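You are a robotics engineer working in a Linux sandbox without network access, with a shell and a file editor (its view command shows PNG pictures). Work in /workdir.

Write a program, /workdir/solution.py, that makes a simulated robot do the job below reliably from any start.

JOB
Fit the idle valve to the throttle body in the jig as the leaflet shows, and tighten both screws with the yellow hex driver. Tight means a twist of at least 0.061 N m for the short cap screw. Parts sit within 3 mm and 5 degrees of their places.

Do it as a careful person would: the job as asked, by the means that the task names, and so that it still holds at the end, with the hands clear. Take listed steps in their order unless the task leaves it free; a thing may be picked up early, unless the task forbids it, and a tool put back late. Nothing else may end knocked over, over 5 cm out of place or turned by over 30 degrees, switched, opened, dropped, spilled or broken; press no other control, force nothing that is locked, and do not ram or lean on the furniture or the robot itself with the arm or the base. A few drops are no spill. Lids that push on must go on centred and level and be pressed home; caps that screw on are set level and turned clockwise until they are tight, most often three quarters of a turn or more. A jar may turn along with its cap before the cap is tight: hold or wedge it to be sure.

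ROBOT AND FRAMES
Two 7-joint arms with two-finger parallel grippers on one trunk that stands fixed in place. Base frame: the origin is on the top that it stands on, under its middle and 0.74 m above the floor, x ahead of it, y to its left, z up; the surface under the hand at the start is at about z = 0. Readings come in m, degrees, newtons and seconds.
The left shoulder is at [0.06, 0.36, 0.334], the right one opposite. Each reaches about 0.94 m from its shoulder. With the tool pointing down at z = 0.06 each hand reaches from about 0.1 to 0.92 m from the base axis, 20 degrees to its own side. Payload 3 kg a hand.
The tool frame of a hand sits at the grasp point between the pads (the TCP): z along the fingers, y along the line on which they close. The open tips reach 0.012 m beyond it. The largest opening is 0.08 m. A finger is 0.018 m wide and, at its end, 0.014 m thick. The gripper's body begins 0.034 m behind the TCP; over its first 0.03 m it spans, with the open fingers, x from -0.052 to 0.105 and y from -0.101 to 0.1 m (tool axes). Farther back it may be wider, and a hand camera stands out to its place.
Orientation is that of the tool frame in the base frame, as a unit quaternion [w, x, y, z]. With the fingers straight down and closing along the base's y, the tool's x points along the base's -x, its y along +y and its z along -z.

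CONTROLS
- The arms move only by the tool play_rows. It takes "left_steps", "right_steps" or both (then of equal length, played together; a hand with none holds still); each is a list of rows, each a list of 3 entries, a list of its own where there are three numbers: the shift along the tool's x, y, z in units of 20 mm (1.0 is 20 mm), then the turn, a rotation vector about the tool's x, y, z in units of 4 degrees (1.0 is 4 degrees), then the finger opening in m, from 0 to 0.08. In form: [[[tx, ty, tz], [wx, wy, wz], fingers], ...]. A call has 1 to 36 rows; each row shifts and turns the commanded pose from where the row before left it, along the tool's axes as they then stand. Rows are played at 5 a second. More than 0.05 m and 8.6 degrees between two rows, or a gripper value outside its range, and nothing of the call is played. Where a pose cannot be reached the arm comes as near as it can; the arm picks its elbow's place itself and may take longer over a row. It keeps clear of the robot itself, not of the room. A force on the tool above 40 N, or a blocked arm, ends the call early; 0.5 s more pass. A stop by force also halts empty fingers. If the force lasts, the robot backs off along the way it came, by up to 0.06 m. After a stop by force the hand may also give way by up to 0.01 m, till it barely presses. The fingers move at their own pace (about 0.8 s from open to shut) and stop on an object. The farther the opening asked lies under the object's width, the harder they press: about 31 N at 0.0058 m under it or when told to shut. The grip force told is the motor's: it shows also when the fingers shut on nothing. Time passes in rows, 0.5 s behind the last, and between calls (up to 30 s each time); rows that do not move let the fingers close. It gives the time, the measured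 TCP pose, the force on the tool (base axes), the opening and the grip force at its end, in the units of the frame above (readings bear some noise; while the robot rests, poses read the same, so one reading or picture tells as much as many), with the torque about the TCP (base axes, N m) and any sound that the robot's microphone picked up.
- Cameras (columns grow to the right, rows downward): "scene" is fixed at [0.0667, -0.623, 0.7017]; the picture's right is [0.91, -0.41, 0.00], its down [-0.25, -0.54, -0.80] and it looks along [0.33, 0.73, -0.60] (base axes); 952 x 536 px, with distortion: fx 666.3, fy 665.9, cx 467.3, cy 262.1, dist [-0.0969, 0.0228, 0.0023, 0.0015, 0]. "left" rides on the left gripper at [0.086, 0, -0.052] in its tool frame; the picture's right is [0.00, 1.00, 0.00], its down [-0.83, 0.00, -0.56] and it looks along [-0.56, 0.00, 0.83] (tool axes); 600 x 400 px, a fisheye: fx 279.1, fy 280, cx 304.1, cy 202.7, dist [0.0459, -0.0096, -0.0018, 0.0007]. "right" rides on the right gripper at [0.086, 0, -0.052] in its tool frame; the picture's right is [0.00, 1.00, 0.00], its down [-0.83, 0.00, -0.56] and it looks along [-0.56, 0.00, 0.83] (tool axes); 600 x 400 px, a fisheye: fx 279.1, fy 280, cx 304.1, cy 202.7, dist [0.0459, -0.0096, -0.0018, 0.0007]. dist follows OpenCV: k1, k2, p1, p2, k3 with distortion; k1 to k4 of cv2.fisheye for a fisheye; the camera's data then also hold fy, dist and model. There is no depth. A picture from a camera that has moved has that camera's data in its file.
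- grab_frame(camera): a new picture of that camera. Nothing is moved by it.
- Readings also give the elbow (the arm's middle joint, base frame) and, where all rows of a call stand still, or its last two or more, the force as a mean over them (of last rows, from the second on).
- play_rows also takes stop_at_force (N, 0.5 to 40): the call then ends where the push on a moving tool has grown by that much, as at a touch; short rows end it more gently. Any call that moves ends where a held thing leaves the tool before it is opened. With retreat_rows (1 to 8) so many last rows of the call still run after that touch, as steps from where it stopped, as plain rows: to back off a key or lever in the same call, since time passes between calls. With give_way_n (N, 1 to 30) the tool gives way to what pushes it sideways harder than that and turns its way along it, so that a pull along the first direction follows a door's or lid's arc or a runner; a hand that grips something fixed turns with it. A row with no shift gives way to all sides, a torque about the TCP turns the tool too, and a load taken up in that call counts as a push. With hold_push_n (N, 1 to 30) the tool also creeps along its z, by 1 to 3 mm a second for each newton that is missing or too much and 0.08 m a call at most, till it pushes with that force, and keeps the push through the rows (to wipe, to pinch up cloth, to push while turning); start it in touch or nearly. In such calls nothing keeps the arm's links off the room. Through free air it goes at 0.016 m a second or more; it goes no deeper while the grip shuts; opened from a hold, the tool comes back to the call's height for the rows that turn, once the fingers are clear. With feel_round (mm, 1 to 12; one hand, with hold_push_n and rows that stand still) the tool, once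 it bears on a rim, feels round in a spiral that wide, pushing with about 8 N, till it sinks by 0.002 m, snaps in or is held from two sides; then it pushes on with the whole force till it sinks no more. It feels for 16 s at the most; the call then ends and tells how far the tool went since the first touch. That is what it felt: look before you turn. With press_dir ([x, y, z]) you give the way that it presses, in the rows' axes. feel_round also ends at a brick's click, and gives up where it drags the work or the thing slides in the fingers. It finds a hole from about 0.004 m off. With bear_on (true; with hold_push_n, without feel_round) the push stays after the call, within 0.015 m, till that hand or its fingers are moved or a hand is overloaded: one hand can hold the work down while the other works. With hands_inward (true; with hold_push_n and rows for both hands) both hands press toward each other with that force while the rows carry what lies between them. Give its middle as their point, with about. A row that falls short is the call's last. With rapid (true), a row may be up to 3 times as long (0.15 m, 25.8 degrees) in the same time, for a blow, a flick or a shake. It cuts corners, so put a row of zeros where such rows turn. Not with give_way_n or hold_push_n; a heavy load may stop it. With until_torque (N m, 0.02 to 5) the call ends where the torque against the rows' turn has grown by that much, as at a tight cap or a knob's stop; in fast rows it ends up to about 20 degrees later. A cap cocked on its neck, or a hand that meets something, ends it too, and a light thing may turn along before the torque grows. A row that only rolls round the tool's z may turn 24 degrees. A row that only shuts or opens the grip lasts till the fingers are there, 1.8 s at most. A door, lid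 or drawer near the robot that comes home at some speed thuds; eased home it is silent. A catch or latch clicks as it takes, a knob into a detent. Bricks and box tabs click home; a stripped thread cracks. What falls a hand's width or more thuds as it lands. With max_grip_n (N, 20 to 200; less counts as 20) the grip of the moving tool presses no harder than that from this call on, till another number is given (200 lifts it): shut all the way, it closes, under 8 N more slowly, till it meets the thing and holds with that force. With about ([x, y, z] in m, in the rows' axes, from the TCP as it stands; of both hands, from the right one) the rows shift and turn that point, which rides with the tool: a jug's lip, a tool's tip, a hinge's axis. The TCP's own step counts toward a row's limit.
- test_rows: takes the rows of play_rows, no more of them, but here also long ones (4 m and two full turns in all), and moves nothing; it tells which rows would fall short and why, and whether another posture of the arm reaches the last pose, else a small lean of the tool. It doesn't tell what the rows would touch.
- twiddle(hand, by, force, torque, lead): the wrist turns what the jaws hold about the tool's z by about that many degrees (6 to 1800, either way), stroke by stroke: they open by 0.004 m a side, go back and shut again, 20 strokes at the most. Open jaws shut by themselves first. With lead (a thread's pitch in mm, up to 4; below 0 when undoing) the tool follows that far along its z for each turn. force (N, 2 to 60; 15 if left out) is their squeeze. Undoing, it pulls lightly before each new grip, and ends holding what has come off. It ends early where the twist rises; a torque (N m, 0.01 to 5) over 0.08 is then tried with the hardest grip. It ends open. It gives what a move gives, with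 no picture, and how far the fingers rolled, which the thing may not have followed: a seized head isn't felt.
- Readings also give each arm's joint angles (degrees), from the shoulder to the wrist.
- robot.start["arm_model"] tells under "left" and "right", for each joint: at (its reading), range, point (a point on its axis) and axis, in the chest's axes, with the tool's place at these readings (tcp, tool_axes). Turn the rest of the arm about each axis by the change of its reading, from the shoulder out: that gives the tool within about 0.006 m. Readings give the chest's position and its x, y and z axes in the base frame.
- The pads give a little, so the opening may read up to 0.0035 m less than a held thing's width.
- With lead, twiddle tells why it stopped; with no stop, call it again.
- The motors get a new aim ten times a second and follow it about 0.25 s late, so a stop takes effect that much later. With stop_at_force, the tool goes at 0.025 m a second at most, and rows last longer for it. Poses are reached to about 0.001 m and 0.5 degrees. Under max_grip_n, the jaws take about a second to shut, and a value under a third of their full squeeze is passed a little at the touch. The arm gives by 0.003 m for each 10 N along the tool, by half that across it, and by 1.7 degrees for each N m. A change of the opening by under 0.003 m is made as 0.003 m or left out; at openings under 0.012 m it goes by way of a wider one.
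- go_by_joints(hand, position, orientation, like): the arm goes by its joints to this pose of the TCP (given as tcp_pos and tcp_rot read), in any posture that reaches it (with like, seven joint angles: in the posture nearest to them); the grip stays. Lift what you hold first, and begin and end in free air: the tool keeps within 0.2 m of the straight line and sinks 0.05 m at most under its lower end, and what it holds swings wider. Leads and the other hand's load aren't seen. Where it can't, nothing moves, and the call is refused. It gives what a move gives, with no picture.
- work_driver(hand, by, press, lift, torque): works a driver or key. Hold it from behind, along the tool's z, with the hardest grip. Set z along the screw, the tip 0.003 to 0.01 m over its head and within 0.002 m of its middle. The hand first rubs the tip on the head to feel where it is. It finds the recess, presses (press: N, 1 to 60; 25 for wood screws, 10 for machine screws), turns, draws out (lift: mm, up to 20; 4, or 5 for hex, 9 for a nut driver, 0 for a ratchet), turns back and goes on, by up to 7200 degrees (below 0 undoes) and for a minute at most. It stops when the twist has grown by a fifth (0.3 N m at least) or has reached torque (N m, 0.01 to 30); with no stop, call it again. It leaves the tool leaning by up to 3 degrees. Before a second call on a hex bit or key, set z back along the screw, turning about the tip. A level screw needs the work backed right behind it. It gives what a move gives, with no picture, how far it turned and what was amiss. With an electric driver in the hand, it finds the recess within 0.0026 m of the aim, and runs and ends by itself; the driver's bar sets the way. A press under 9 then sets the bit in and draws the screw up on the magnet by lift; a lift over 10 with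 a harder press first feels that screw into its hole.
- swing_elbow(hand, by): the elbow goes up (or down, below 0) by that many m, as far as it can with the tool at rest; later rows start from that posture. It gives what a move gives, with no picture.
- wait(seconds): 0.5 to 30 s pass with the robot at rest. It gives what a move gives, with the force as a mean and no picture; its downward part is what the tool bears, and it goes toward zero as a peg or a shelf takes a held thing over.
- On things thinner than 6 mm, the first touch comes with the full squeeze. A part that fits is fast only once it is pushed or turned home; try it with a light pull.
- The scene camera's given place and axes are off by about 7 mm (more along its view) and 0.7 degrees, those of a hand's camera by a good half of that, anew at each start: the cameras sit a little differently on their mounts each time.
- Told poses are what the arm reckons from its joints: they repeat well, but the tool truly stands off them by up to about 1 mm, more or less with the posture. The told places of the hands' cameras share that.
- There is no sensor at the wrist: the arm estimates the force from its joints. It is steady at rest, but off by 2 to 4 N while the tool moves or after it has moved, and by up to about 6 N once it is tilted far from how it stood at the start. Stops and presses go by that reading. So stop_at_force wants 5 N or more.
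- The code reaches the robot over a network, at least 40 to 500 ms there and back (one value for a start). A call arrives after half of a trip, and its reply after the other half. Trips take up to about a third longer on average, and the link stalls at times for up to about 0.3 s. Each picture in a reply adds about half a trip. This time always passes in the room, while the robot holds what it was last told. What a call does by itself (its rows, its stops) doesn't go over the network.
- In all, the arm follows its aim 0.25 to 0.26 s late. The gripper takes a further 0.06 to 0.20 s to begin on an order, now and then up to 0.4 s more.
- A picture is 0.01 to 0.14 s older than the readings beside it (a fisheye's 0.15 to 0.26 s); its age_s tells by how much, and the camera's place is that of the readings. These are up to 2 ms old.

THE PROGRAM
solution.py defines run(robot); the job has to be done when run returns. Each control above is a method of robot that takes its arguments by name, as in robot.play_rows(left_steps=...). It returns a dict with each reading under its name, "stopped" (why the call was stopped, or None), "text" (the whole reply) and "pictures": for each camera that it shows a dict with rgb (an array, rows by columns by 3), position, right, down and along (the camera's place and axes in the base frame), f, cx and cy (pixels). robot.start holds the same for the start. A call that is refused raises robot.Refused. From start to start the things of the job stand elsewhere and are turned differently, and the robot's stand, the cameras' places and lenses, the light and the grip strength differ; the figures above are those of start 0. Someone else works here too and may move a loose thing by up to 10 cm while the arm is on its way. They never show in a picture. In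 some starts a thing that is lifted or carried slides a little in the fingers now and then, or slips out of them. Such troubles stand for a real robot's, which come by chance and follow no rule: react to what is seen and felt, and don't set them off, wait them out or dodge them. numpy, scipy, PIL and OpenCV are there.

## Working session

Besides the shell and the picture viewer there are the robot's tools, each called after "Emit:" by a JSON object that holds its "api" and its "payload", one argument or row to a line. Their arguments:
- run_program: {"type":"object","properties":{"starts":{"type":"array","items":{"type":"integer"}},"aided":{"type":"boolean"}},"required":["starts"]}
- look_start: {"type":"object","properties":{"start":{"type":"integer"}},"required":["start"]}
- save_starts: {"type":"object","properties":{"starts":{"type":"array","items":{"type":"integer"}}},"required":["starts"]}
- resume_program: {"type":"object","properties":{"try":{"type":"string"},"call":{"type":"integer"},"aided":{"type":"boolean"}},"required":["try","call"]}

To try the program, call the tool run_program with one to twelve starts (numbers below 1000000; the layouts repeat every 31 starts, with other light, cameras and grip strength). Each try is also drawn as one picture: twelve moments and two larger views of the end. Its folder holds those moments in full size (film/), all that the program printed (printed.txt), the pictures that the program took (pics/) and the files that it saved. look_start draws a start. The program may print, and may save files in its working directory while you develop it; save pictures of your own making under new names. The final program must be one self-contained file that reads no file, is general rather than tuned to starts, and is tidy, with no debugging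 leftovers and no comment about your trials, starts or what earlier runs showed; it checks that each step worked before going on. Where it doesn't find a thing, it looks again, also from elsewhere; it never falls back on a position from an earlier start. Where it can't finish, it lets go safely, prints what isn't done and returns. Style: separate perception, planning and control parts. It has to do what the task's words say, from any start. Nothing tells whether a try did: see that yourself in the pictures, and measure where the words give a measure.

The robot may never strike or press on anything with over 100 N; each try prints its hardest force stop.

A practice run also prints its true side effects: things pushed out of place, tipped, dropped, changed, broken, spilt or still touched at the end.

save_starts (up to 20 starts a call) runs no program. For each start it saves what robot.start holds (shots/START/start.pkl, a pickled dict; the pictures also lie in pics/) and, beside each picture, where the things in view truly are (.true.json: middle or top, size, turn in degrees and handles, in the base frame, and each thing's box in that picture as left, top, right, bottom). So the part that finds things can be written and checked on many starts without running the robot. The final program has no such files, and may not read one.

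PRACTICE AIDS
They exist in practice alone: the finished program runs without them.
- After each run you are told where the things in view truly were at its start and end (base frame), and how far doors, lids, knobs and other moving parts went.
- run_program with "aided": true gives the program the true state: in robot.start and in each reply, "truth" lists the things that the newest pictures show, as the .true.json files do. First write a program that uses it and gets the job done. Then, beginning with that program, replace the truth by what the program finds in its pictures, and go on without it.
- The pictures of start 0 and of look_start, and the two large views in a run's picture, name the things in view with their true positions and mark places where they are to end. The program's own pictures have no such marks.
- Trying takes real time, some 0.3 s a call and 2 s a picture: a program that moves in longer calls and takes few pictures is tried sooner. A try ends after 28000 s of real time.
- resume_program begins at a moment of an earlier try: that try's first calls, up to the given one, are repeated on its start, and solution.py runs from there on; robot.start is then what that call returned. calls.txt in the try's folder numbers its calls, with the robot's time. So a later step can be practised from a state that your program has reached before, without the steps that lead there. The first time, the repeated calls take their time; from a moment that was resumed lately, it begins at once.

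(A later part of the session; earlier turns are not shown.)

```bash
cd /workdir && cat src/e_control.py
```

```text
# ======================================================================================
# Control
# ======================================================================================

class Setback(Exception):
    """A step did not go as planned. It may be tried again."""


class Refusal(Setback):
    """A move could not be made, and the arm is where it was."""


class Bump(Setback):
    """A move was stopped on its way."""


class Impasse(Exception):
    """A step cannot be done, and trying it again will not help."""


class Link:
    """The line to the robot. It keeps the newest readings."""

    def __init__(self, robot):
        self.robot, self.readings = robot, robot.start

    def call(self, control, **arguments):
        try:
            self.readings = getattr(self.robot, control)(**arguments)
        except self.robot.Refused as refusal:
            raise Refusal(f"{control} was refused: {refusal}") from refusal
        return self.readings["stopped"] or ""

    def picture(self, camera):
        return self.robot.grab_frame(camera=camera)["pictures"][camera]


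class Arm:
    """Moves one arm. Small steps vanish in the readings' noise, so it keeps the commanded pose itself."""

    ROWS_PER_CALL = 36

    def __init__(self, link, side):
        self.link, self.side = link, side
        self.aim = self.pose
        self.opening = min(self.gap, WIDE_OPEN)
        self.load = None

    def _reading(self, name):
        return np.array(self.link.readings[f"{self.side}_{name}"])

    @property
    def pose(self):
        return frame(Rotation.from_quat(np.roll(self._reading("tcp_rot"), -1)).as_matrix(), self._reading("tcp_pos"))

    @property
    def gap(self):
        return float(self._reading("finger_gap"))

    @property
    def twisting(self):
        """The torque that resists a clockwise turn about the tool's z."""
        return -self._reading("wrist_torque") @ self.pose[:3, 2]

    @property
    def hand(self):
        return Hand(self.side, np.radians(self._reading("joint angles")), self.gap, self.load)

    @property
    def held(self):
        return self.load.at(self.pose @ self.load.pose)

    def holding(self, pose):
        """The tool's pose at which the held part is at pose."""
        return pose @ inverse(self.load.pose)

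    def _judge(self, stopped):
        """Raise for the stops that were not asked for."""
        if "left the tool" in stopped:
            self.aim, self.load = self.pose, None
            raise Setback("it slipped out of the fingers")
        if stopped and "asked" not in stopped:
            self.aim = self.pose
            raise Bump(stopped)

    def _go(self, pose, posture):
        stopped = self.link.call("go_by_joints", hand=self.side, position=pose[:3, 3].tolist(),
                                 orientation=np.roll(Rotation.from_matrix(pose[:3, :3]).as_quat(), 1).tolist(),
                                 like=np.degrees(posture).tolist())
        self.aim = pose
        self._judge(stopped)

    def hop(self, pose, posture):
        """Go to a pose by a straight joint move. If something is in the way, go back."""
        start = self.pose, self.hand.posture
        try:
            self._go(pose, posture)
        except Bump as bump:
            self._go(*start)
            raise Refusal(str(bump)) from bump

    def _row(self, goal):
        """The row that takes the aim to goal, rounded as the robot rounds it."""
        change = difference(self.aim, goal)
        move, spin = np.round(change[:3], 4), np.round(np.degrees(change[3:]), 2)
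        self.aim = self.aim @ twist(np.r_[move, np.radians(spin)])
        return [(move / 0.02).tolist(), (spin / 4).tolist(), self.opening]

    def _rows(self, goal, pace):
        start = self.aim
        change = difference(start, goal)
        count = int(max(np.linalg.norm(change[:3]) / pace, np.degrees(np.linalg.norm(change[3:])) / 6)) + 1
        return [self._row(start @ twist(change * k / count)) for k in range(1, count + 1)]

    def _pause(self, rows):
        return [[[0, 0, 0], [0, 0, 0], self.opening]] * rows

    def _play(self, rows, **options):
        for first in range(0, len(rows), self.ROWS_PER_CALL):
            steps = {f"{self.side}_steps": rows[first:first + self.ROWS_PER_CALL]}
            stopped = self.link.call("play_rows", **steps, **options)
            self._judge(stopped)
            if stopped:
                return True
        return False

    def _check_arrival(self):
        if apart(self.pose, self.aim) > 6 * MM:
            self.aim = self.pose
            raise Setback(f"the {self.side} hand fell short of its aim")

    def move(self, *poses, pace=0.015):
        """Go through the poses in straight lines, by so many metres a row, and come to rest."""
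        self._play([row for pose in poses for row in self._rows(pose, pace) + self._pause(1)])
        self._check_arrival()

    def feel(self, goal, force=6, pace=MM):
        """Go slowly toward goal till something is met. Gives the distance that was left."""
        start = self.aim
        way = unit(goal[:3, 3] - start[:3, 3] - 1e-9 * Z)
        if self._play(self._rows(goal, pace) + self._pause(1), stop_at_force=force):
            self.aim = shift(way * (way @ (self.pose[:3, 3] - start[:3, 3]))) @ start
        return way @ (goal[:3, 3] - self.pose[:3, 3])

    def grip(self, opening):
        self.opening = float(opening)
        self._play(self._pause(1))

    def rise_to(self, height):
        if height > self.aim[2, 3]:
            self.move(raised(self.aim, height - self.aim[2, 3]))

    def roll(self, degrees, **options):
        """Turn the tool clockwise about its z, through the held part's lower end. Tells whether a torque ended it."""
        count, point = int(abs(degrees) / 20) + 1, self.load.pose[:3, 3].round(4)
        step = round(degrees / count, 2)
        self.aim = self.aim @ shift(point) @ turn(Z, step * count) @ shift(-point)
        stopped = self._play([[[0, 0, 0], [0, 0, step / 4], self.opening]] * count, about=point.tolist(), **options)
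        if options:
            self.aim = self.pose if stopped else raised(self.aim, self.pose[2, 3] - self.aim[2, 3])
        return stopped


class Scene:
    """What is known to be where."""

    def __init__(self):
        self.fixtures = []      # the jig and the holders
        self.others = []        # the leaflet and the driver in its stand
        self.loose = []         # parts as they were last seen lying about, the surest first
        self.fitted = []
        self.unknown = [UNSEEN]

    @property
    def bench(self):
        return self.fixtures[0].pose

    @property
    def solid(self):
        return self.fixtures + self.others + self.fitted + self.loose

    def forget(self, part):
        """Strike out what was thought to be at a part's place."""
        for things in (self.others, self.loose, self.fitted):
            things[:] = [thing for thing in things
                         if thing.name != part.name or np.linalg.norm(thing.middle - part.middle) > 0.012]


class Crew:
    """Both arms, led round all that is known. One works while the other is parked or looks on."""

    def __init__(self, link, scene):
        self.link, self.scene, self.planner = link, scene, Planner(link.readings)
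        self.arms = {side: Arm(link, side) for side in SIDES}
        self.trunk = [MAST] + [chain.pedestal for chain in self.planner.chains.values()]
        self.rests = {side: Choice(side, 0, list(chain.tools(chain.REST)), chain.REST, 0)
                      for side, chain in self.planner.chains.items()}

    def other(self, side):
        return self.arms[SIDES[side == "left"]]

    def parked(self, side):
        return apart(self.arms[side].pose, self.rests[side].poses[0]) < 0.01

    def obstacles(self, side, alone=False):
        """All that an arm has to keep clear of, now or once the other one is parked."""
        other = self.other(side).hand
        if alone:
            other = replace(other, posture=self.rests[other.side].posture)
        room = [TABLE] + [GANTRY.at(jig.pose) for jig in self.scene.fixtures[:1]]
        return room + self.trunk + self.scene.solid + self.scene.unknown + self.planner.bulk(other)

    def nearest(self, point):
        """The arms, the one that is better placed for that point first."""
        return sorted(self.arms.values(), key=lambda arm: 0.12 * self.parked(arm.side)
                      + np.linalg.norm(point - self.planner.chains[arm.side].shoulder))

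    def travel(self, choice):
        """Take an arm to the first of the chosen poses. If the robot refuses a way, another is tried."""
        arm, chain = self.arms[choice.side], self.planner.chains[choice.side]
        for attempt in range(4):
            route = self.planner.route(arm.hand, choice.posture, self.obstacles(arm.side), detour=attempt > 0)
            if route is None:
                break
            with contextlib.suppress(Refusal):
                for posture in self.planner.hops(arm.side, arm.hand.posture, route)[:-1]:
                    arm.hop(chain.tools(posture)[0], posture)
                arm.hop(choice.poses[0], choice.posture)
                return
        chain.distrust(choice.posture)
        raise Setback(f"there is no free way for the {arm.side} arm")

    def park(self, side):
        if not self.parked(side):
            self.travel(self.rests[side])

    def park_both(self):
        for side in ("right", "left", "right"):
            with contextlib.suppress(Setback):
                self.park(side)

    def go_alone(self, choice):
        """Park the other arm, with this one out of its way if need be, and take this one to the chosen pose."""
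        try:
            self.park(self.other(choice.side).side)
        except Setback:
            self.park(choice.side)
            self.park(self.other(choice.side).side)
        self.travel(choice)
```

```bash
cd /workdir && head -340 src/f_job.py
```

```text
# ======================================================================================
# The job: finding the parts
# ======================================================================================

def around(point, radius):
    """A point and four more round it: what a picture of something there has to show."""
    return point + np.array([0 * X, X, -X, Y, -Y]) * radius


def bearing(point, toward):
    return np.degrees(np.arctan2(*(toward - point)[1::-1]))


class Scout:
    """Takes the hands' cameras to where they see things, and enters in the scene what they show."""

    COUNTS = ((PLATE, 1), (MOTOR, 1), (SLIDE, 1), (SCREW, 2))
    CONVINCING = {"slide": 0.33, "motor": 0.25, "plate": 0.3, "screw": 0.19, "driver": 0.25}
    SEATED = 0.27

    def __init__(self, crew):
        self.crew, self.scene, self.planner = crew, crew.scene, crew.planner
        self.mounts = {side: np.eye(4) for side in SIDES}
        self.gains = {}
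        self.surveys = 0
        self.mirages = []       # leads that a close look or a grip did not bear out
        self.backdrop = None    # what the watching camera saw before the held part came into its view

    def snap(self, arm):
        screens = [fingers(round(arm.gap, 3)).at(arm.pose), *self.crew.trunk,
                   *self.planner.bulk(replace(self.crew.other(arm.side).hand, load=None))]
        picture = self.crew.link.picture(arm.side)
        if arm.side not in self.gains:
            self.gains[arm.side] = white_balance(picture["rgb"])
        return View(picture, arm.side, self.mounts[arm.side], self.gains[arm.side], screens)

    def look(self, points, distance, slant, bearings=(), arms=None):
        """A list with one view of the points, or with none if no arm gets a sight of them."""
        target, choices = points.mean(0), []
        screens = [thing for thing in self.scene.solid if thing.name == "jig" or thing.distance(points, 1).min() > MM]
        for arm in arms or self.crew.nearest(target):
            if all(choice.cost > 5 for choice in choices):
                choices += filter(None, [self.planner.viewpoint(
                    arm.hand, points, *eyes_round(target, distance, slant, bearings),
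                    self.crew.obstacles(arm.side, alone=True), screens + self.crew.trunk)])
        for choice in sorted(choices, key=lambda choice: choice.cost):
            with contextlib.suppress(Setback):
                self.crew.go_alone(choice)
                return [self.snap(self.crew.arms[choice.side])]
        return []

    def look_twice(self, points, distance=0.14, slant=35):
        views = self.look(points, distance, slant) or self.look(points, distance, slant)
        if not views:
            raise Setback("no camera gets a sight of it")
        first = bearing(points.mean(0), views[0].eye)
        return views + self.look(points, distance, slant, (first - 95, first + 95))

    def _overview(self):
        """Views of the whole table from above, each time from other places."""
        views, stray = [], 0.04 * min(self.surveys, 1) * heading(130 * self.surveys)
        self.surveys += 1
        for arm, ys in zip(self.crew.arms.values(), ((0.25, 0.12, 0.0), (-0.42, -0.3, -0.18))):
            for y, rolls in zip(ys, ((0, 180), (90, -90), (0, 180))):
                eye = np.array([0.27, y, 0.41]) + stray
                poses = np.array([looking(eye, eye * [1, 1, 0] + 0.03 * X, roll) for roll in rolls])
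                things = self.crew.obstacles(arm.side, alone=True)
                costs = np.where(self.planner.hand_room(poses, arm.gap, things, fine=False) > 5 * MM, 0, np.inf)
                choice = self.planner.choose(arm.hand, poses[:, None], costs, things)
                if choice:
                    self.crew.go_alone(choice)
                    views.append(self.snap(arm))
        return views

    def _round_the_jig(self):
        top = around(apply(self.scene.bench, 0.107 * Z), 0.022)
        return [view for arm, way in zip(self.crew.arms.values(), (1, -1))
                for distance, slant, toward in ((0.14, 25, 180), (0.14, 40, 90), (0.22, 45, -120), (0.14, 30, 0))
                for view in self.look(top, distance, slant, [toward * way], [arm])]

    def _low_sweep(self, everywhere):
        """Closer views of the jig's base, or of the whole table too."""
        spots = [(apply(self.scene.bench, 0.075 * heading(way) + 0.02 * Z), [way]) for way in range(0, 360, 90)]
        if everywhere:
            spots += [(spot, []) for spot in grid((0.17, 0.42), self.scene.bench[1, 3] + np.arange(-0.5, 0.6, 0.2), [0.005])
                      if min(thing.distance(spot[None], 1)[0] for thing in self.scene.solid) > 0]
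        return [view for spot, ways in spots for view in self.look(around(spot, 0.01), 0.2, 20, ways)]

    def _calibrate(self, views, spans):
        for side, change in calibrate(views, self.scene.fixtures, self.scene.others, spans).items():
            self.mounts[side] = self.mounts[side] @ change

    def find_fixtures(self):
        """Find the jig, the holders and the leaflet, and learn how the cameras sit on their mounts."""
        scene = self.scene
        scene.fixtures, scene.others, scene.unknown = [], [], [UNSEEN]
        self.mounts, self.gains = {side: np.eye(4) for side in SIDES}, {}
        views = self._overview()
        (score, bench), (other_score, leaflet) = (match_footprint(views, [JIG, HOLDERS], [0]),
                                                  match_footprint(views, [LEAFLET], range(-44, 45, 2)))
        if score < 0.5 or other_score < 0.3:
            raise Setback("the jig or the leaflet was not seen")
        leaflet = LEAFLET.at(leaflet)
        scene.fixtures, scene.others = [JIG.at(bench), HOLDERS.at(bench)], [leaflet]
        self._calibrate(views, (10, 8, 6, 4, 3))
        scene.others.append(DRIVER.at(scene.bench @ STAND))
        scene.unknown = [UNSEEN_PARTS]
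        views += self._round_the_jig()
        self._calibrate(views, (16, 14, 12, 10, 8, 6, 5, 4, 3))
        for side in SIDES:
            if agreement([view for view in views if view.side == side], scene.fixtures[0], scene.others) < 0.4:
                raise Setback(f"the {side} camera's pictures do not fit the jig")
        adjust(views, [leaflet], scene.fixtures, [Slack([leaflet], (20, 20, 0), (0, 0, 4))], (8, 5, 3, 2))
        scene.others = [leaflet, DRIVER.at(scene.bench @ STAND)]
        self._take_stock(views)
        scene.unknown = []

    def _trust(self, model, spots):
        """From 0 to 1, how little each spot has proved a mirage of this kind of part."""
        mirages = np.array([thing.middle for thing in self.mirages if thing.name == model.name]).reshape(-1, 3)
        return 0.4 ** (np.linalg.norm((np.atleast_2d(spots)[:, None] - mirages)[..., :2], axis=2) < 0.014).sum(1)

    def _leads(self, model, count, views):
        """What looks most like a part of this kind, each with its merit, the likeliest first."""
        scene, leads = self.scene, []
        spots, strengths = suspects(model, views, scene.fixtures, scene.solid, scene.bench[:2, 3], TABLE_REACH)
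        trusts = self._trust(model, spots)
        for k in np.argsort(-strengths * trusts)[:4 * count + 3]:
            score, part = examine(model, spots[k], views, scene.fixtures, scene.solid)
            leads.append(((score + 0.15 * strengths[k]) * trusts[k], score * trusts[k], part))
        kept = []
        for _, score, part in sorted(leads, key=lambda lead: -lead[0]):
            if all(np.linalg.norm(part.middle - thing.middle) > 8 * MM for thing in scene.loose + [lead for _, lead in kept]):
                kept.append((score, part))
        return kept

    def _take_stock(self, views):
        """Enter as loose what looks most like the parts that are not yet in their seats. Gives all leads."""
        scene, leads = self.scene, []
        scene.loose = []
        for view in views:
            view.mark_steel(scene.fixtures + scene.others)
        for model, count in ((DRIVER, 1), *self.COUNTS):
            count -= sum(thing.name == model.name for thing in scene.others + scene.fitted)
            if count > 0:
                found = self._leads(model, count, views)
                scene.loose += [part for score, part in found[:count] if score > 0.4 * self.CONVINCING[model.name]]
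                leads += [part for _, part in found]
        return leads

    def find(self, model):
        """A part of this kind that lies about, as seen from close by."""
        leads = [thing for thing in self.scene.loose if self._trust(model, thing.middle) > 0.2]
        for search in range(6):
            if search:
                print(f"Looking for the {model.name} again.")
                leads = self._take_stock(self._overview() + self._low_sweep(everywhere=search > 2))
            for lead in [thing for thing in leads if thing.name == model.name][:3]:
                part = self._inspect(model, lead)
                if part:
                    return part
                self.mirages.append(lead)
        raise Impasse(f"the {model.name} was not found")

    def _look_closely(self, part, target, slant):
        """Two views of a place at which there may be a part, which the hands keep clear of meanwhile."""
        self.scene.forget(part)
        self.scene.loose.append(part)
        try:
            return self.look_twice(around(target, 3 * MM), 0.2 if part.name == "driver" else 0.14, slant)
        finally:
            self.scene.forget(part)

    def _inspect(self, model, lead):
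        scene = self.scene
        try:
            views = self._look_closely(lead, lead.middle, 35)
        except Setback:
            return None
        screens = [thing for thing in scene.solid if thing.name != model.name or thing in scene.fitted]
        for view in views:
            view.mark_steel(scene.fixtures + scene.others)
        score, part = identify(model, lead.middle, views, scene.fixtures, screens)
        if score < self.CONVINCING[model.name]:
            return None
        scene.forget(part)
        scene.loose.insert(0, part)
        if model is SLIDE:
            part.pose = self._hole_up(part, views, screens)
        return part

    def _hole_up(self, slide, views, screens):
        """The slide's pose with its z toward the end that has the hole."""
        toward = bearing(0 * Z, slide.pose[:3, 2])
        for way in (toward, toward + 180, toward + 90):
            if abs(hole_seen(slide, views, screens)) < 0.12:
                slant = 60 if abs(slide.pose[2, 2]) < 0.5 else 15
                views = views + self.look(around(slide.middle, 4 * MM), 0.14, slant, [way])
        vote = hole_seen(slide, views, screens)
        if not vote:
            raise Setback("neither end of the slide was seen")
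        return slide.pose if vote > 0 else slide.pose @ shift(SLIDE.bounds[1][2] * Z) @ turn(X, 180)

    def last_look(self, arm, part):
        """How far a part lies from where it was thought to be, seen by the hand that is about to take it."""
        views, screens = [self.snap(arm)], [thing for thing in self.scene.solid if thing is not part]
        views[0].mark_steel(self.scene.fixtures)
        if views[0].sees(part.shell(3 * MM), screens).mean() < 0.5:
            return 0 * Z
        steps = np.arange(-3, 3.1, 0.5) * MM
        seen = best_match([part], views, screens, grid(steps, steps, [0]))[0]
        adjust(views, [seen], screens, [Slack([seen], 1.5, 1)], (3, 2))
        if likeness(seen, views, screens)[0] < 0.6 * self.CONVINCING[part.name]:
            self.scene.forget(part)
            raise Setback(f"the {part.name} is no longer there")
        return (seen.middle - part.middle) * [1, 1, 0]

    def at_seat(self, model, seat):
        """The part as it is in its seat or stuck just over it, or None."""
        scene, part = self.scene, model.at(seat.pose)
        if model is SLIDE:
            views = self.look_twice(around(seat.axis(seat.mouth + MM), 4 * MM), slant=15)
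            register(views, scene.fixtures, scene.fitted, scene.others)
            return part if slide_in_bore(part, views) else None
        views = self._look_closely(part, seat.axis(seat.mouth + 8 * MM), 45)
        part, score = find_seated(part, seat.mouth - seat.pose[2, 3], views, scene.fixtures, scene.fitted, scene.others)
        return part if score > self.SEATED else None

    def post_watcher(self, arm, target, poses):
        """Bring the other camera to where it sees the target across the line of sight of the arm's own."""
        watcher, there = self.crew.other(arm.side), arm.holding(shift(target) @ frame(arm.held.pose[:3, :3]))
        eyes, costs = eyes_round(target, 0.14, 66)
        sights = unit(eyes - target)
        costs += 4 * (sights @ unit(apply(there, CAMERA[:3, 3]) - target)) ** 2 + 1.5 * (1 - np.abs(sights @ there[:3, 1]))
        choice = self.planner.viewpoint(watcher.hand, around(target, 4 * MM), eyes, costs,
                                        self.crew.obstacles(watcher.side) + self.planner.sweep(arm.hand, poses),
                                        self.scene.solid + self.planner.sweep(arm.hand, [there]))
        self.backdrop = None
        if choice:
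            with contextlib.suppress(Setback):
                self.crew.travel(choice)
                self.crew.link.call("wait", seconds=0.5)
                self.backdrop = self.snap(watcher)

    def gauge(self, arm, doubt=1.2):
        """Measure the held part against the fixtures, and enter how it sits in the hand."""
        scene = self.scene
        views = [self.snap(arm)]
        if self.backdrop:
            views.append(self.snap(self.crew.other(arm.side)))
            views[1].subtract(self.backdrop)
        held, score = find_held(arm.held, arm.pose, views, scene.fixtures, scene.fitted, scene.others, doubt)
        if score > 0.2:
            arm.load = held.at(inverse(arm.pose) @ held.pose)


# ======================================================================================
# The job: fitting the parts
# ======================================================================================

ATTEMPTS = 20
HOVER = 0.012           # how far over its seat's mouth a held part is measured


def ring(radius, count=6, first=0):
    """Level shifts round a circle."""
    return [radius * MM * heading(first + 360 * k / count) for k in range(count)]


class Fitter:
    """Takes parts from where they lie to their seats."""

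    def __init__(self, crew, scout):
        self.crew, self.scout, self.scene, self.planner = crew, scout, crew.scene, crew.planner
        self.picked = None      # the tool's pose at the last pick
        self.stand = None       # the driver's seat

    def install(self, model, seats, tried=None):
        """Get a part of this kind into one of the seats. It may already be in the one that was tried."""
        for _ in range(ATTEMPTS):
            try:
                part = tried and self.scout.at_seat(model, tried)
                if part and tried.holds(part):
                    return tried.home(part)
                if part:
                    print(f"The {model.name} is not home in its seat.")
                    self.scene.loose.insert(0, part)
                tried, part = None, part or self.scout.find(model)
                plan = self.plan(part, NECKS[model.name], seats) or self._plan_to_free(part)
                arm = self.pick(part, plan)
                seat, way = self.choose_seat(arm, plan.seats)
                tried = seat if seat.guided else None
                self.place(arm, seat, way)
            except Setback as setback:
                print(f"Setback with the {model.name}: {setback}")
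                self.recover()
        raise Impasse(f"the {model.name} could not be put in its seat")

    def _obstacles(self, arm, part):
        return [thing for thing in self.crew.obstacles(arm.side, alone=True) if thing is not part]

    def plan(self, part, necks, seats):
        line = apply(part.pose, np.outer(np.linspace(0, part.bounds[1][2], 5), Z))
        floors = set(floor_under(line, self.scene.fixtures))
        if part.corners[:, 2].min() > max(floors) + 2 * MM:
            floors.add(part.corners[:, 2].min())
        plans = [self.planner.transfer(arm.hand, part, necks, floors, seats, self._obstacles(arm, part))
                 for arm in self.crew.arms.values()]
        return min(filter(None, plans), key=lambda plan: plan.cost, default=None)

    def _plan_to_free(self, part):
        """A plan that lays a part on the open table, because it cannot be fitted from the way it rests."""
        arms, plan = self.crew.nearest(part.middle), None
        things = self._obstacles(arms[0], part)
        if part.pose[2, 2] < -0.9 and part.name in OVERTURNING:
            lying = spare_seats(part.at(part.pose @ turn(Y, 60)), self.planner.chains[arms[0].side].shoulder,
                                self.scene.bench, things, spins=range(0, 360, 180))
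            plan = self.plan(part, OVERTURNING[part.name], lying)
        if not plan:
            picks = self.planner.rough_picks(part, floor_under(part.middle[None], self.scene.fixtures)[0], things)
            plans = [self.planner.rescue(arm.hand, part, picks, self.scene.bench, self._obstacles(arm, part)) for arm in arms]
            plan = min(filter(None, plans), key=lambda plan: plan.cost, default=None)
        if not plan:
            self.scene.forget(part)
            raise Setback("no hand gets at it")
        print(f"Moving the {part.name} to the open table first.")
        return plan

    def pick(self, part, plan):
        arm, (above, end) = self.crew.arms[plan.pick.side], plan.pick.poses
        arm.grip(plan.opening)
        self.crew.go_alone(plan.pick)
        try:
            arm.feel(backed(end, plan.way, KNEE), force=10, pace=5 * MM)
            end = shift(0.7 * self.scout.last_look(arm, part)) @ end
            self._grasp(arm, part, plan, end)
        except Setback:
            self.planner.chains[arm.side].distrust(plan.pick.posture)
            arm.load = None
            arm.grip(plan.opening)
```

```bash
cd /workdir && tail -n +341 src/f_job.py
```

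```text
            raise
        finally:
            knee = backed(end, plan.way, KNEE)
            if arm.aim[2, 3] < knee[2, 3] - 3 * MM:
                arm.move(knee, pace=8 * MM)
            arm.rise_to(above[2, 3])
        if arm.gap < plan.widths[0] - MM:
            raise Setback("it has shifted in the fingers")
        return arm

    def _grasp(self, arm, part, plan, end):
        arm.move(backed(end, plan.way, KNEE - 5 * MM))
        if arm.feel(backed(end, plan.way, 0.012), force=8, pace=4 * MM) > 5 * MM or arm.feel(end, force=8, pace=2 * MM) > 1.8 * MM:
            raise Setback("the fingers met something on their way down")
        self._centre(arm, plan.aside)
        arm.grip(0)
        if arm.gap < 2 * MM:
            self.scout.mirages.append(part)
        if not plan.widths[0] < arm.gap < plan.widths[1]:
            raise Setback(f"the fingers closed to {arm.gap / MM:.1f} mm")
        self.picked, arm.load = end, part.at(plan.grip)
        self.scene.forget(part)
        arm.move(backed(end, plan.way, 0.015), pace=5 * MM)

    @staticmethod
    def _centre(arm, aside):
        """Push a part to the middle between the fingers, bit by bit. A closing finger would send it rolling."""
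        end, step = arm.aim, SHOVE - 1.5 * MM
        for _ in range(int(abs(aside) / step)):
            arm.feel(shoved(end, aside), force=8)
            arm.move(end, pace=2 * MM)
            arm.grip(max(arm.opening - 2 * step, 0.013))

    def choose_seat(self, arm, seats):
        placing = self.planner.placing(arm.hand, arm.load.pose, arm.gap + MM, seats, self._obstacles(arm, None))
        if not placing:
            raise Setback("the hand does not get to the seat")
        return placing

    def place(self, arm, seat, way):
        self.crew.go_alone(way)
        try:
            if seat.guided:
                self.scout.post_watcher(arm, seat.axis(seat.mouth + HOVER), way.poses)
                self._insert(arm, seat)
            elif arm.feel(raised(way.poses[1], 0.015), pace=5 * MM) < 2 * MM:
                arm.feel(way.poses[1])
            if not seat.guided:
                self.scene.loose.insert(0, arm.load.at(way.poses[1] @ arm.load.pose))
            on_edge = arm.load.name == "plate" and arm.gap < 8 * MM
            arm.load = None
            arm.grip(min(max(arm.gap + MM + RELEASE, 0.014), WIDE_OPEN))
            if on_edge:
                arm.feel(arm.aim @ shift(0.014 * Y), pace=2 * MM)      # to tip it over
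            arm.move(raised(arm.aim, 0.015), pace=4 * MM)
        finally:
            arm.rise_to(way.poses[0][2, 3])

    def _insert(self, arm, seat):
        """Line the held part up by sight and lower it by touch; where it catches, lift it and try just beside."""
        def holding_at(point):
            return arm.holding(frame(seat.pose[:3, :3], point))

        hover = seat.mouth + HOVER
        for doubt, nudges in ((1.2, ring(0, 2)), (1.0, ring(0, 1) + ring(1.1)), (1.0, ring(0, 1) + ring(2.2, 10))):
            arm.feel(holding_at(seat.axis(hover)), force=8, pace=4 * MM)
            self.scout.gauge(arm, doubt)
            release = seat.release(arm.load.pose)[2, 3]
            if self.planner.hand_room([holding_at(seat.axis(release + MM))], arm.gap, self.scene.solid)[0] < 0:
                raise Setback("it has shifted too far in the fingers")
            arm.move(holding_at(seat.axis(arm.held.pose[2, 3])), pace=2 * MM)
            caught, pressing = seat.mouth + MM, 2 * MM if release < seat.pose[2, 3] + 0.1 * MM else 0
            for nudge in nudges:
                arm.feel(holding_at(seat.axis(caught) + 2 * MM * Z + nudge), force=8, pace=3 * MM)
                arm.feel(raised(arm.aim, release - pressing - arm.held.pose[2, 3]))
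                caught = arm.held.pose[2, 3]
                if caught < release + 1.8 * MM:
                    return
                arm.move(raised(arm.aim, 2 * MM))
            arm.rise_to(arm.aim[2, 3] + hover - arm.held.pose[2, 3])
        raise Setback("it did not go in")

    def _way_back(self, arm):
        """Where a held thing can be put down: the driver in its stand, a part on the table as it was taken."""
        taken = arm.load.at(self.picked @ arm.load.pose)
        if taken.name != "driver":
            return spare_seats(taken, self.planner.chains[arm.side].shoulder, self.scene.bench,
                               self._obstacles(arm, None), self.picked)
        if taken.pose[2, 2] < 0.9:
            return [self.stand]
        pose = aligned(Z, self.stand.pose[:3, 3], taken.pose[:3, 0])
        return [replace(self.stand, pose=pose, spins=range(1)), replace(self.stand, pose=pose, spins=range(-20, 21, 10), cost=9),
                replace(self.stand, cost=20)]

    def recover(self):
        """Put down what is held, and take both hands out of the way."""
        for arm, _ in itertools.product(self.crew.arms.values(), range(3)):
            if arm.load:
                try:
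                    self.crew.park(self.crew.other(arm.side).side)
                    self.place(arm, *self.choose_seat(arm, self._way_back(arm)))
                except Setback as setback:
                    print(f"Setback in putting it down: {setback}")
        self.crew.park_both()
        if any(arm.load for arm in self.crew.arms.values()):
            raise Impasse("what is held could not be put down")


# ======================================================================================
# The job: tightening the screws
# ======================================================================================

class Tightener:
    """Turns a screw with the held driver, stroke by stroke, until it is tight.

    The tool points straight down. Its yaw counts clockwise from where the wrist is wound right back.
    """

    STROKE = 240            # degrees: four flats of the hexagon, so that the key fits again after it
    PLAY = 4                # degrees between the key and the recess
    RECESS = 3 * MM
    LAST_YAW = 312          # the wrist's end stop is a little farther on
    STOP_TORQUE, PROOF_TORQUE = 0.3, 0.25

    def __init__(self, fitter, arm, screw):
        self.fitter, self.scout, self.arm, self.screw = fitter, fitter.scout, arm, screw
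        self.head = self.seat_on(screw).pose[:3, 3]     # the middle of its top
        self.bias = 0 * X       # by how much the arm's reckoning is off at this place
        self.wound = None       # the tool's axes at no yaw
        self.nudge, self.yaw = 0 * X, 0     # with which the key last went in

    @staticmethod
    def seat_on(screw):
        top = apply(screw.pose, SCREW.bounds[1][2] * Z)
        return Seat(shift(top), top[2])

    @property
    def depth(self):
        """How far the key's tip is below the top of the head."""
        return self.head[2] - self.arm.held.pose[2, 3]

    @property
    def turned(self):
        """The yaw of the tool's aim."""
        across, along = self.arm.aim[:3, 0] @ self.wound[:, 1::-1]
        return (np.degrees(np.arctan2(across, along)) + 10) % 360 - 10

    def _over_head(self, height, yaw, nudge=0 * X):
        place = self.head + height * Z + nudge - self.bias
        return frame(self.wound, place) @ turn(Z, yaw) @ shift(-self.arm.load.pose[:3, 3])

    def _lifted(self, height):
        """The aim, raised so that the key's tip is at least that far over the head."""
        tip = (self.arm.aim @ self.arm.load.pose)[2, 3]
        return raised(self.arm.aim, max(0, self.head[2] + height - tip))

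    def _offset_load(self, vector):
        self.arm.load = self.arm.load.at(inverse(self.arm.pose) @ shift(vector) @ self.arm.held.pose)

    def _gauge(self, doubt=1.2):
        self._offset_load(self.bias)
        self.scout.gauge(self.arm, doubt)
        self._offset_load(-self.bias)
        if angle(self.arm.load.pose[:3, 2], -Z) > 3.5:
            raise Setback("the driver has swung in the fingers")

    def _line_up(self):
        """Wind the wrist back, and measure the key's tip at two opposite yaws."""
        arm, chain = self.arm, self.fitter.planner.chains[self.arm.side]
        clockwise = np.sign(chain.axes[6] @ chain.tool[:3, 2])
        slack = np.degrees(np.abs(arm.hand.posture[6] - (chain.low if clockwise > 0 else chain.high)[6]))
        self.wound = (aligned(-Z, 0 * Z, arm.aim[:3, 0]) @ turn(Z, -slack))[:3, :3]
        arm.roll(180 - slack)
        turns = [self._over_head(height, yaw) for height in (0.045, -0.01) for yaw in range(0, 360, 45)]
        self.scout.post_watcher(arm, self.head + HOVER * Z, turns)
        arm.feel(self._over_head(HOVER, 180), force=8, pace=4 * MM)
        self._gauge()
        tip = arm.load.pose[:3, 3]
        arm.roll(-180)
        self._gauge()
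        self.bias = arm.pose[:3, :3] @ (arm.load.pose[:3, 3] - tip) / 2 * [1, 1, 0]
        self._offset_load(-self.bias)

    def _feel_head(self):
        """Find the head's height by a touch on its rim."""
        outward = 2.6 * MM * unit((self.head - self.fitter.scene.bench[:3, 3]) * [1, 1, 0])
        self.arm.move(self._lifted(4 * MM), self._over_head(4 * MM, self.yaw, outward), pace=3 * MM)
        if self.arm.feel(raised(self.arm.aim, -11 * MM), force=5) < MM:
            raise Setback("the key did not meet the head")
        self.head[2] -= self.depth

    def _enter(self):
        """Dab the key on the head, a little turned or shifted each time, until it sinks into the recess."""
        for count, nudge in enumerate([self.nudge] + ring(0, 1) + ring(0.9) + ring(0, 1) + ring(1.8, 10)):
            if count in (1, 8):
                self.arm.move(self._lifted(HOVER), pace=4 * MM)
                self._gauge(doubt=1.0)
                self._feel_head()
            for turned in (0, 0, 10, -10, 20, -20, 30)[count > 0:]:
                yaw = (self.yaw + turned + 5 * (count % 2)) % 60
                above = self._over_head(3 * MM, yaw, nudge)
                self.arm.move(self._lifted(3 * MM), above, raised(above, -5.3 * MM), pace=2 * MM)
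                if self.depth > 1.2 * MM:
                    self.nudge, self.yaw = 0.7 * nudge, yaw
                    return
        raise Setback("the key found no recess")

    def _proves_tight(self):
        """Turn on a little and ease off, over and over. The torque reading drifts, so it has to follow that twice running."""
        proofs = 0
        for _ in range(min(8, int((self.LAST_YAW - self.turned) / 5))):
            self.arm.roll(9)
            loaded = self.arm.twisting
            self.arm.roll(-4)
            proofs = proofs + 1 if loaded - self.arm.twisting >= self.PROOF_TORQUE else 0
            if proofs == 2:
                return True
        return False

    def _stroke(self):
        """Turn the screw by one stroke, and wind back. Tells whether it has come tight instead."""
        arm = self.arm
        stopped = arm.roll(self.STROKE + self.PLAY, hold_push_n=5, until_torque=self.STOP_TORQUE)
        if self.depth > self.RECESS + 2.5 * MM:
            raise Setback("the key went down beside the head")
        self.head[2] -= self.depth - self.RECESS * (self.depth > 0.6 * self.RECESS)
        if stopped and self._proves_tight():
            return True
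        self.yaw = (self.turned - self.PLAY) % 60
        arm.move(self._lifted(4 * MM) @ turn(Z, -3), pace=3 * MM)
        arm.roll(self.yaw - self.turned)
        return False

    def tighten(self):
        _, way = self.fitter.choose_seat(self.arm, [self.seat_on(self.screw)])
        self.fitter.crew.go_alone(way)
        try:
            self._line_up()
            self._feel_head()
            for _ in range(24):
                self._enter()
                if self._stroke():
                    break
            else:
                raise Setback("the screw turns without coming tight")
            if self.head[2] > PLATE_TOP + 7 * MM:
                raise Setback("the screw has stuck with its head above the plate")
        finally:
            self.screw.pose = raised(self.screw.pose, self.head[2] - self.seat_on(self.screw).mouth)
            self.arm.rise_to(way.poses[0][2, 3])


# ======================================================================================
# The job: its steps
# ======================================================================================

class Job:
    STEPS = ["finding the jig", "fitting the slide", "fitting the motor", "fitting the plate", "putting in the screws",
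             "tightening the screws", "putting the driver back"]

    def __init__(self, robot):
        self.scene = Scene()
        self.crew = Crew(Link(robot), self.scene)
        self.scout = Scout(self.crew)
        self.fitter = Fitter(self.crew, self.scout)

    def _seat(self, height, mouth, **more):
        return Seat(raised(self.scene.bench, height * MM), mouth * MM, **more)

    def find_jig(self):
        for _ in range(4):
            try:
                self.crew.park_both()
                self.scout.find_fixtures()
                self.fitter.stand = Seat(self.scene.bench @ STAND, STAND_TOP, spins=range(0, 360, 60))
                return
            except Setback as setback:
                print(f"Setback with the jig: {setback}")
        raise Impasse("the jig was not found")

    def fit_slide(self):
        slide = self.fitter.install(SLIDE, [self._seat(70, BOSS_TOP, brim=BOSS_TOP * MM)])
        self.scene.fitted.append(slide)

    def fit_motor(self):
        self.scene.fitted.append(self.fitter.install(MOTOR, [self._seat(BOSS_TOP - 14.2, BOSS_TOP)]))

    def fit_plate(self):
        seat = self._seat(POST_TOP, BOSS_TOP + 45.6, spins=range(90, 360, 180))
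        self.scene.fitted.append(self.fitter.install(PLATE, [seat]))

    def put_in_screws(self):
        seats = [Seat(self.scene.bench @ shift(np.array([0, y, 97.5]) * MM), PLATE_TOP, PLATE_TOP, entry=self.scene.fitted[-1])
                 for y in (-POST_Y, POST_Y)]
        while seats:
            screw = self.fitter.install(SCREW, seats)
            self.scene.fitted.append(screw)
            seats = [seat for seat in seats if not seat.holds(screw)]

    def _stow_driver(self):
        """The driver as it is seen in its stand. If it is elsewhere, it is put there."""
        driver = self.fitter.install(DRIVER, [self.fitter.stand], tried=self.fitter.stand)
        self.scene.others.append(driver)
        return driver

    def _take_driver(self, screw):
        driver = self._stow_driver()
        plan = self.fitter.plan(driver, [WORKING_GRIP], [Tightener.seat_on(screw)])
        if not plan:
            raise Setback("no hand gets at the driver")
        return self.fitter.pick(driver, plan)

    def tighten_screws(self):
        screws = [part for part in self.scene.fitted if part.name == "screw"]
        for _ in range(ATTEMPTS):
            try:
                arm = next((arm for arm in self.crew.arms.values() if arm.load), None) or self._take_driver(screws[0])
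                while screws:
                    Tightener(self.fitter, arm, screws[0]).tighten()
                    screws.pop(0)
                return
            except Setback as setback:
                print(f"Setback with the driver: {setback}")
                self.fitter.recover()
        raise Impasse("a screw could not be tightened")

    def put_driver_back(self):
        self.fitter.recover()
        self._stow_driver()

    def run(self):
        actions = [self.find_jig, self.fit_slide, self.fit_motor, self.fit_plate, self.put_in_screws,
                   self.tighten_screws, self.put_driver_back]
        for count, action in enumerate(actions):
            try:
                action()
            except Impasse as impasse:
                print(f"Giving up: {impasse}. Not done: {', '.join(self.STEPS[count:])}.")
                break
            print(f"Done: {self.STEPS[count]}.")
        self.crew.park_both()


def run(robot):
    Job(robot).run()
```

```bash
cd /workdir && cat w/lib.py | head -150; cat w/ed.py; cat w/t54.py; cat w/ov.py
```

```text
import pickle,glob,os,sys,time,json
_parts=[f for f in ('a_geometry','b_models','c_perception','d_planning','e_control','f_job') if os.path.exists(f'/workdir/src/{f}.py')]
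for _f in _parts: exec(compile(open(f'/workdir/src/{_f}.py').read(),f'/workdir/src/{_f}.py','exec'))
np.set_printoptions(precision=3,suppress=True,linewidth=200)
def data(run): return pickle.load(open(glob.glob(f'/workdir/runs/{run}/data.pkl')[0],'rb'))
def bright(im,g=0.8): return np.clip(255*(im/215.)**g,0,255).astype(np.uint8)
def mont(ims,w,path='/workdir/w/a.jpg',k=1):
    ims=list(ims)
    while len(ims)%w: ims.append(0*ims[0])
    im=np.vstack([np.hstack(ims[i:i+w]) for i in range(0,len(ims),w)])
    if im.ndim==3: im=im[:,:,::-1]
    cv2.imwrite(path,cv2.resize(im,None,fx=k,fy=k,interpolation=cv2.INTER_CUBIC) if k!=1 else im,[1,90])
def overlay(v,things,ctr=None,rad=None,size=480,allsolids=False,grain=None,hide=True,g=0.75,col=(255,0,0)):
    img=v.image
    if ctr is None:
        k=1.5; u=np.array([300,200.]); r=np.array([300,200.]); sz=(900,600)
    else:
        u=v.project(ctr); r=np.ones(2)*rad/np.linalg.norm(v.eye-ctr)*279; k=size/2/r[0]; sz=(size,size)
    M=np.array([[-1/k,0,u[0]+r[0]],[0,-1/k,u[1]+r[1]]]); im=cv2.warpAffine(img,M,sz,flags=cv2.INTER_CUBIC|cv2.WARP_INVERSE_MAP)
    im=np.ascontiguousarray(bright(im.clip(0),g))
    for t in things:
        t2=Thing('x',[copy.copy(s) for s in t.solids],grain or t.grain).at(t.pose)
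        if allsolids:
            for s in t2.solids: s.colour='any'
        P,_=t2.outline(v.eye); P=apply(t.pose,P)
        for o in things:
            if o is not t and hide: P=P[~o.hides(P,v.eye)]
        for q in ((u+r-v.project(P))*k):
            if np.abs(q).max()<5000: cv2.circle(im,(int(round(q[0])),int(round(q[1]))),1,col,-1)
    return im
def tru(d,name): return [t for t in d['truth'] if name in t['name']]
def true_leaflet(d):
    t=tru(d,'leaflet')[0]; return LEAFLET.at(shift(np.array(t['centre'])*[1,1,0])@turn(Z,t['yaw']+90)@shift([-0.0965,0,0]))
def runs(pat='02[4-9]'): return sorted(os.path.basename(os.path.dirname(f)) for f in glob.glob(f'/workdir/runs/{pat}*/data.pkl'))
def mkviews(d,mounts=None):
    P=Planner(d['start']); out=[]; g={}
    for p in d['pics']:
        o='left' if p['side']=='right' else 'right'
        scr=[fingers(round(p['gap'],3)).at(p['tool']),MAST]+[c.pedestal for c in P.chains.values()]+P.bulk(Hand(o,p['other'],0.08))
        g.setdefault(p['side'],white_balance(p['rgb'])); v=View(p,p['side'],mounts[p['side']] if mounts else np.eye(4),g[p['side']],scr); v.tag=p['tag']; out.append(v)
    return out
def p6(T): return np.r_[T[:3,3]*1000,np.degrees(Rotation.from_matrix(T[:3,:3]).as_rotvec())].round(2)
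def calibrated(r):
    d=data(r); c=pickle.load(open(f'/workdir/runs/{r}/cal.pkl','rb')); return d,mkviews(d,c['M']),[JIG.at(c['bench']),HOLDERS.at(c['bench']),LEAFLET.at(c['leaf'])]
from PIL import Image
LOW_AIR=UNSEEN
MODELS={t.name:t for t in (SLIDE,MOTOR,PLATE,SCREW,DRIVER,JIG,HOLDERS,LEAFLET)}
class Dev:
    def __init__(s,run):
        s.run=run; s.d=pickle.load(open(f'/workdir/runs/{run}/dev.pkl','rb')); s.P=Planner(s.d['start']); s.by={v['n']:v for v in s.d['views']}; s.dumps=s.d['dumps']
        s.trunk=[MAST]+[c.pedestal for c in s.P.chains.values()]
    def view(s,n):
        p=dict(s.by[n]); fs=sorted((f for f in glob.glob(f'/workdir/runs/{s.run}/pics/*.png') if not os.path.basename(f).startswith('000')),key=lambda f:int(os.path.basename(f).split('_')[0]))
        f=[fs[-len(s.by):][list(s.by).index(n)]]; assert p['side'] in f[0]
        p['rgb']=np.array(Image.open(f[0]).convert('RGB')); o='left' if p['side']=='right' else 'right'
        s.g=getattr(s,'g',{})
        if 'gains' not in p and p['side'] not in s.g:
            s.g[p['side']]=white_balance(Image.open([f for f in fs if p['side'] in f][0]).convert('RGB'))
        v=View(p,p['side'],p['mount'],p['gains'] if 'gains' in p else s.g[p['side']],[fingers(round(p['gap'],3)).at(p['tool']),*s.trunk,*s.P.bulk(Hand(o,p['other'],p['ogap']))]); v.n=n; v.tool=p['tool']; return v
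    def dec(s,x):
        if isinstance(x,tuple) and x and x[0]=='view': return s.view(x[1])
        if isinstance(x,tuple) and x and x[0]=='thing': return MODELS[x[1]].at(x[2])
        if isinstance(x,list): return [s.dec(y) for y in x]
        return x
    def get(s,tag,name=None):
        for d in s.dumps:
            if d['tag']==tag and (name is None or name in [v[1] for k,v in d.items() if k in('held','part','guess')]): yield {k:s.dec(v) for k,v in d.items()}
    def scene(s,done):
        c=[c for c in s.d['checkpoints'] if c['done']==done][0]
        return {k:[MODELS[n].at(np.array(p)) for n,p in v] for k,v in c['scene'].items()}
G,M,C,D,E,F=[f'/workdir/src/{n}.py' for n in ('a_geometry','b_models','c_perception','d_planning','e_control','f_job')]; T='/workdir/w/devtail.py'
def sub(path,old,new,count=1):
    s=open(path).read(); assert s.count(old)>=1,(path,old[:60]); open(path,'w').write(s.replace(old,new,count))
def between(path,a,b,new):
    s=open(path).read(); i=s.index(a); j=s.index(b,i) if b else len(s); open(path,'w').write(s[:i]+new+s[j:])
from mc import *
from lib import Dev
import builtins; pr=builtins.print; builtins.print=lambda *a:None
def load(run,n,name,done):
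    D=Dev(run); d=[x for x in D.get('inspect',name) if x['n']==n][0]
    rng=np.random.default_rng(0); crew,scene,fit=setup(int(run.split('start')[1])%31,rng)
    sc=D.scene(done); scene.fixtures=sc['fixtures']; scene.others=sc['others']; seats=seats_for(name,scene); scene.loose=[d['found']]
    return D,d,crew,scene,fit,seats
if __name__=='__main__':
  D,d,crew,scene,fit,seats=load(sys.argv[1],int(sys.argv[2]),sys.argv[3],int(sys.argv[4])); P=crew.planner; B=scene.bench; part=d['found']
  pr('leaflet',((scene.others[0].pose[:3,3]-B[:3,3])*1000).round())
  for k in range(4):
    t0=time.time(); things=fit._obstacles(crew.arms['left'],part)
    picks=P.rough_picks(part,floor_under(part.middle[None],scene.fixtures)[0],things); c=picks[3]; o=np.argsort(c)[:5]
    plans=[P.rescue(a.hand,part,picks,B,fit._obstacles(a,part)) for a in crew.arms.values()]
    pr(c[o].round(1),(c<16).sum(),[p and round(p.cost,1) for p in plans],'%.0fs'%(time.time()-t0))
    for j in o[:2]:
        e=picks[0][j]; pr('   z',e[:3,2].round(2),'y',e[:3,1].round(2),'open %.0f'%(picks[2][j]*1000),'way',picks[1][j].round(2),[round(float(P.hand_room(backed(e,picks[1][j],h)[None],picks[2][j],things+[part])[0]*1000),1) for h in (0,.002,.006,.014,.026,.042,.07,.11)])
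# ov.py RUN x y z rad n... : crops with the wire frame of jig/leaflet solids
from lib import *
D=Dev(sys.argv[1]); sc=D.scene(1); B=sc['fixtures'][0].pose; c=apply(B,np.array(sys.argv[2:5],float)*MM); rad=float(sys.argv[5])*MM; ims=[]
for n in map(int,sys.argv[6:]):
    n=min(D.by,key=lambda k:abs(k-n)); v=D.view(n); register([v],sc['fixtures'],[],sc['others']); u=v.project(c); r=rad/np.linalg.norm(v.eye-c)*279; size=480; k=size/2/r
    im=cv2.warpAffine(v.image,np.array([[-1/k,0,u[0]+r],[0,-1/k,u[1]+r]]),(size,size),flags=cv2.INTER_CUBIC|cv2.WARP_INVERSE_MAP)
    im=np.ascontiguousarray(np.clip(255*(im.clip(0)/200.)**.55,0,255).astype(np.uint8)); cv2.putText(im,str(n),(3,14),0,.5,(255,255,0))
    for t in sc['fixtures'][:1]+sc['others'][:1]:
      for s in t.solids:
        if s.colour in ('metal','base') : continue
        m=len(s.polygon); pts=np.array([np.r_[p,h] for h in (s.low,s.high) for p in s.polygon]); pts=apply(t.pose@s.pose,pts)
        edges=[(i,(i+1)%m) for i in range(m)]+[(m+i,m+(i+1)%m) for i in range(m)]+[(i,m+i) for i in range(m) if m<=4]
        for a,b in edges:
            line=np.linspace(pts[a],pts[b],2+int(np.linalg.norm(pts[a]-pts[b])/.002)); ok=~t.hides(line+unit(v.eye-line)*.001,v.eye)
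            for q in ((u+r-v.project(line))*k)[ok]:
                if np.abs(q).max()<5000: cv2.circle(im,(int(round(q[0])),int(round(q[1]))),1,(255,0,0),-1)
    ims.append(im)
w=min(3,len(ims))
while len(ims)%w: ims.append(0*ims[0])
cv2.imwrite('a.jpg',np.vstack([np.hstack(ims[i:i+w]) for i in range(0,len(ims),w)])[:,:,::-1],[1,88])
```

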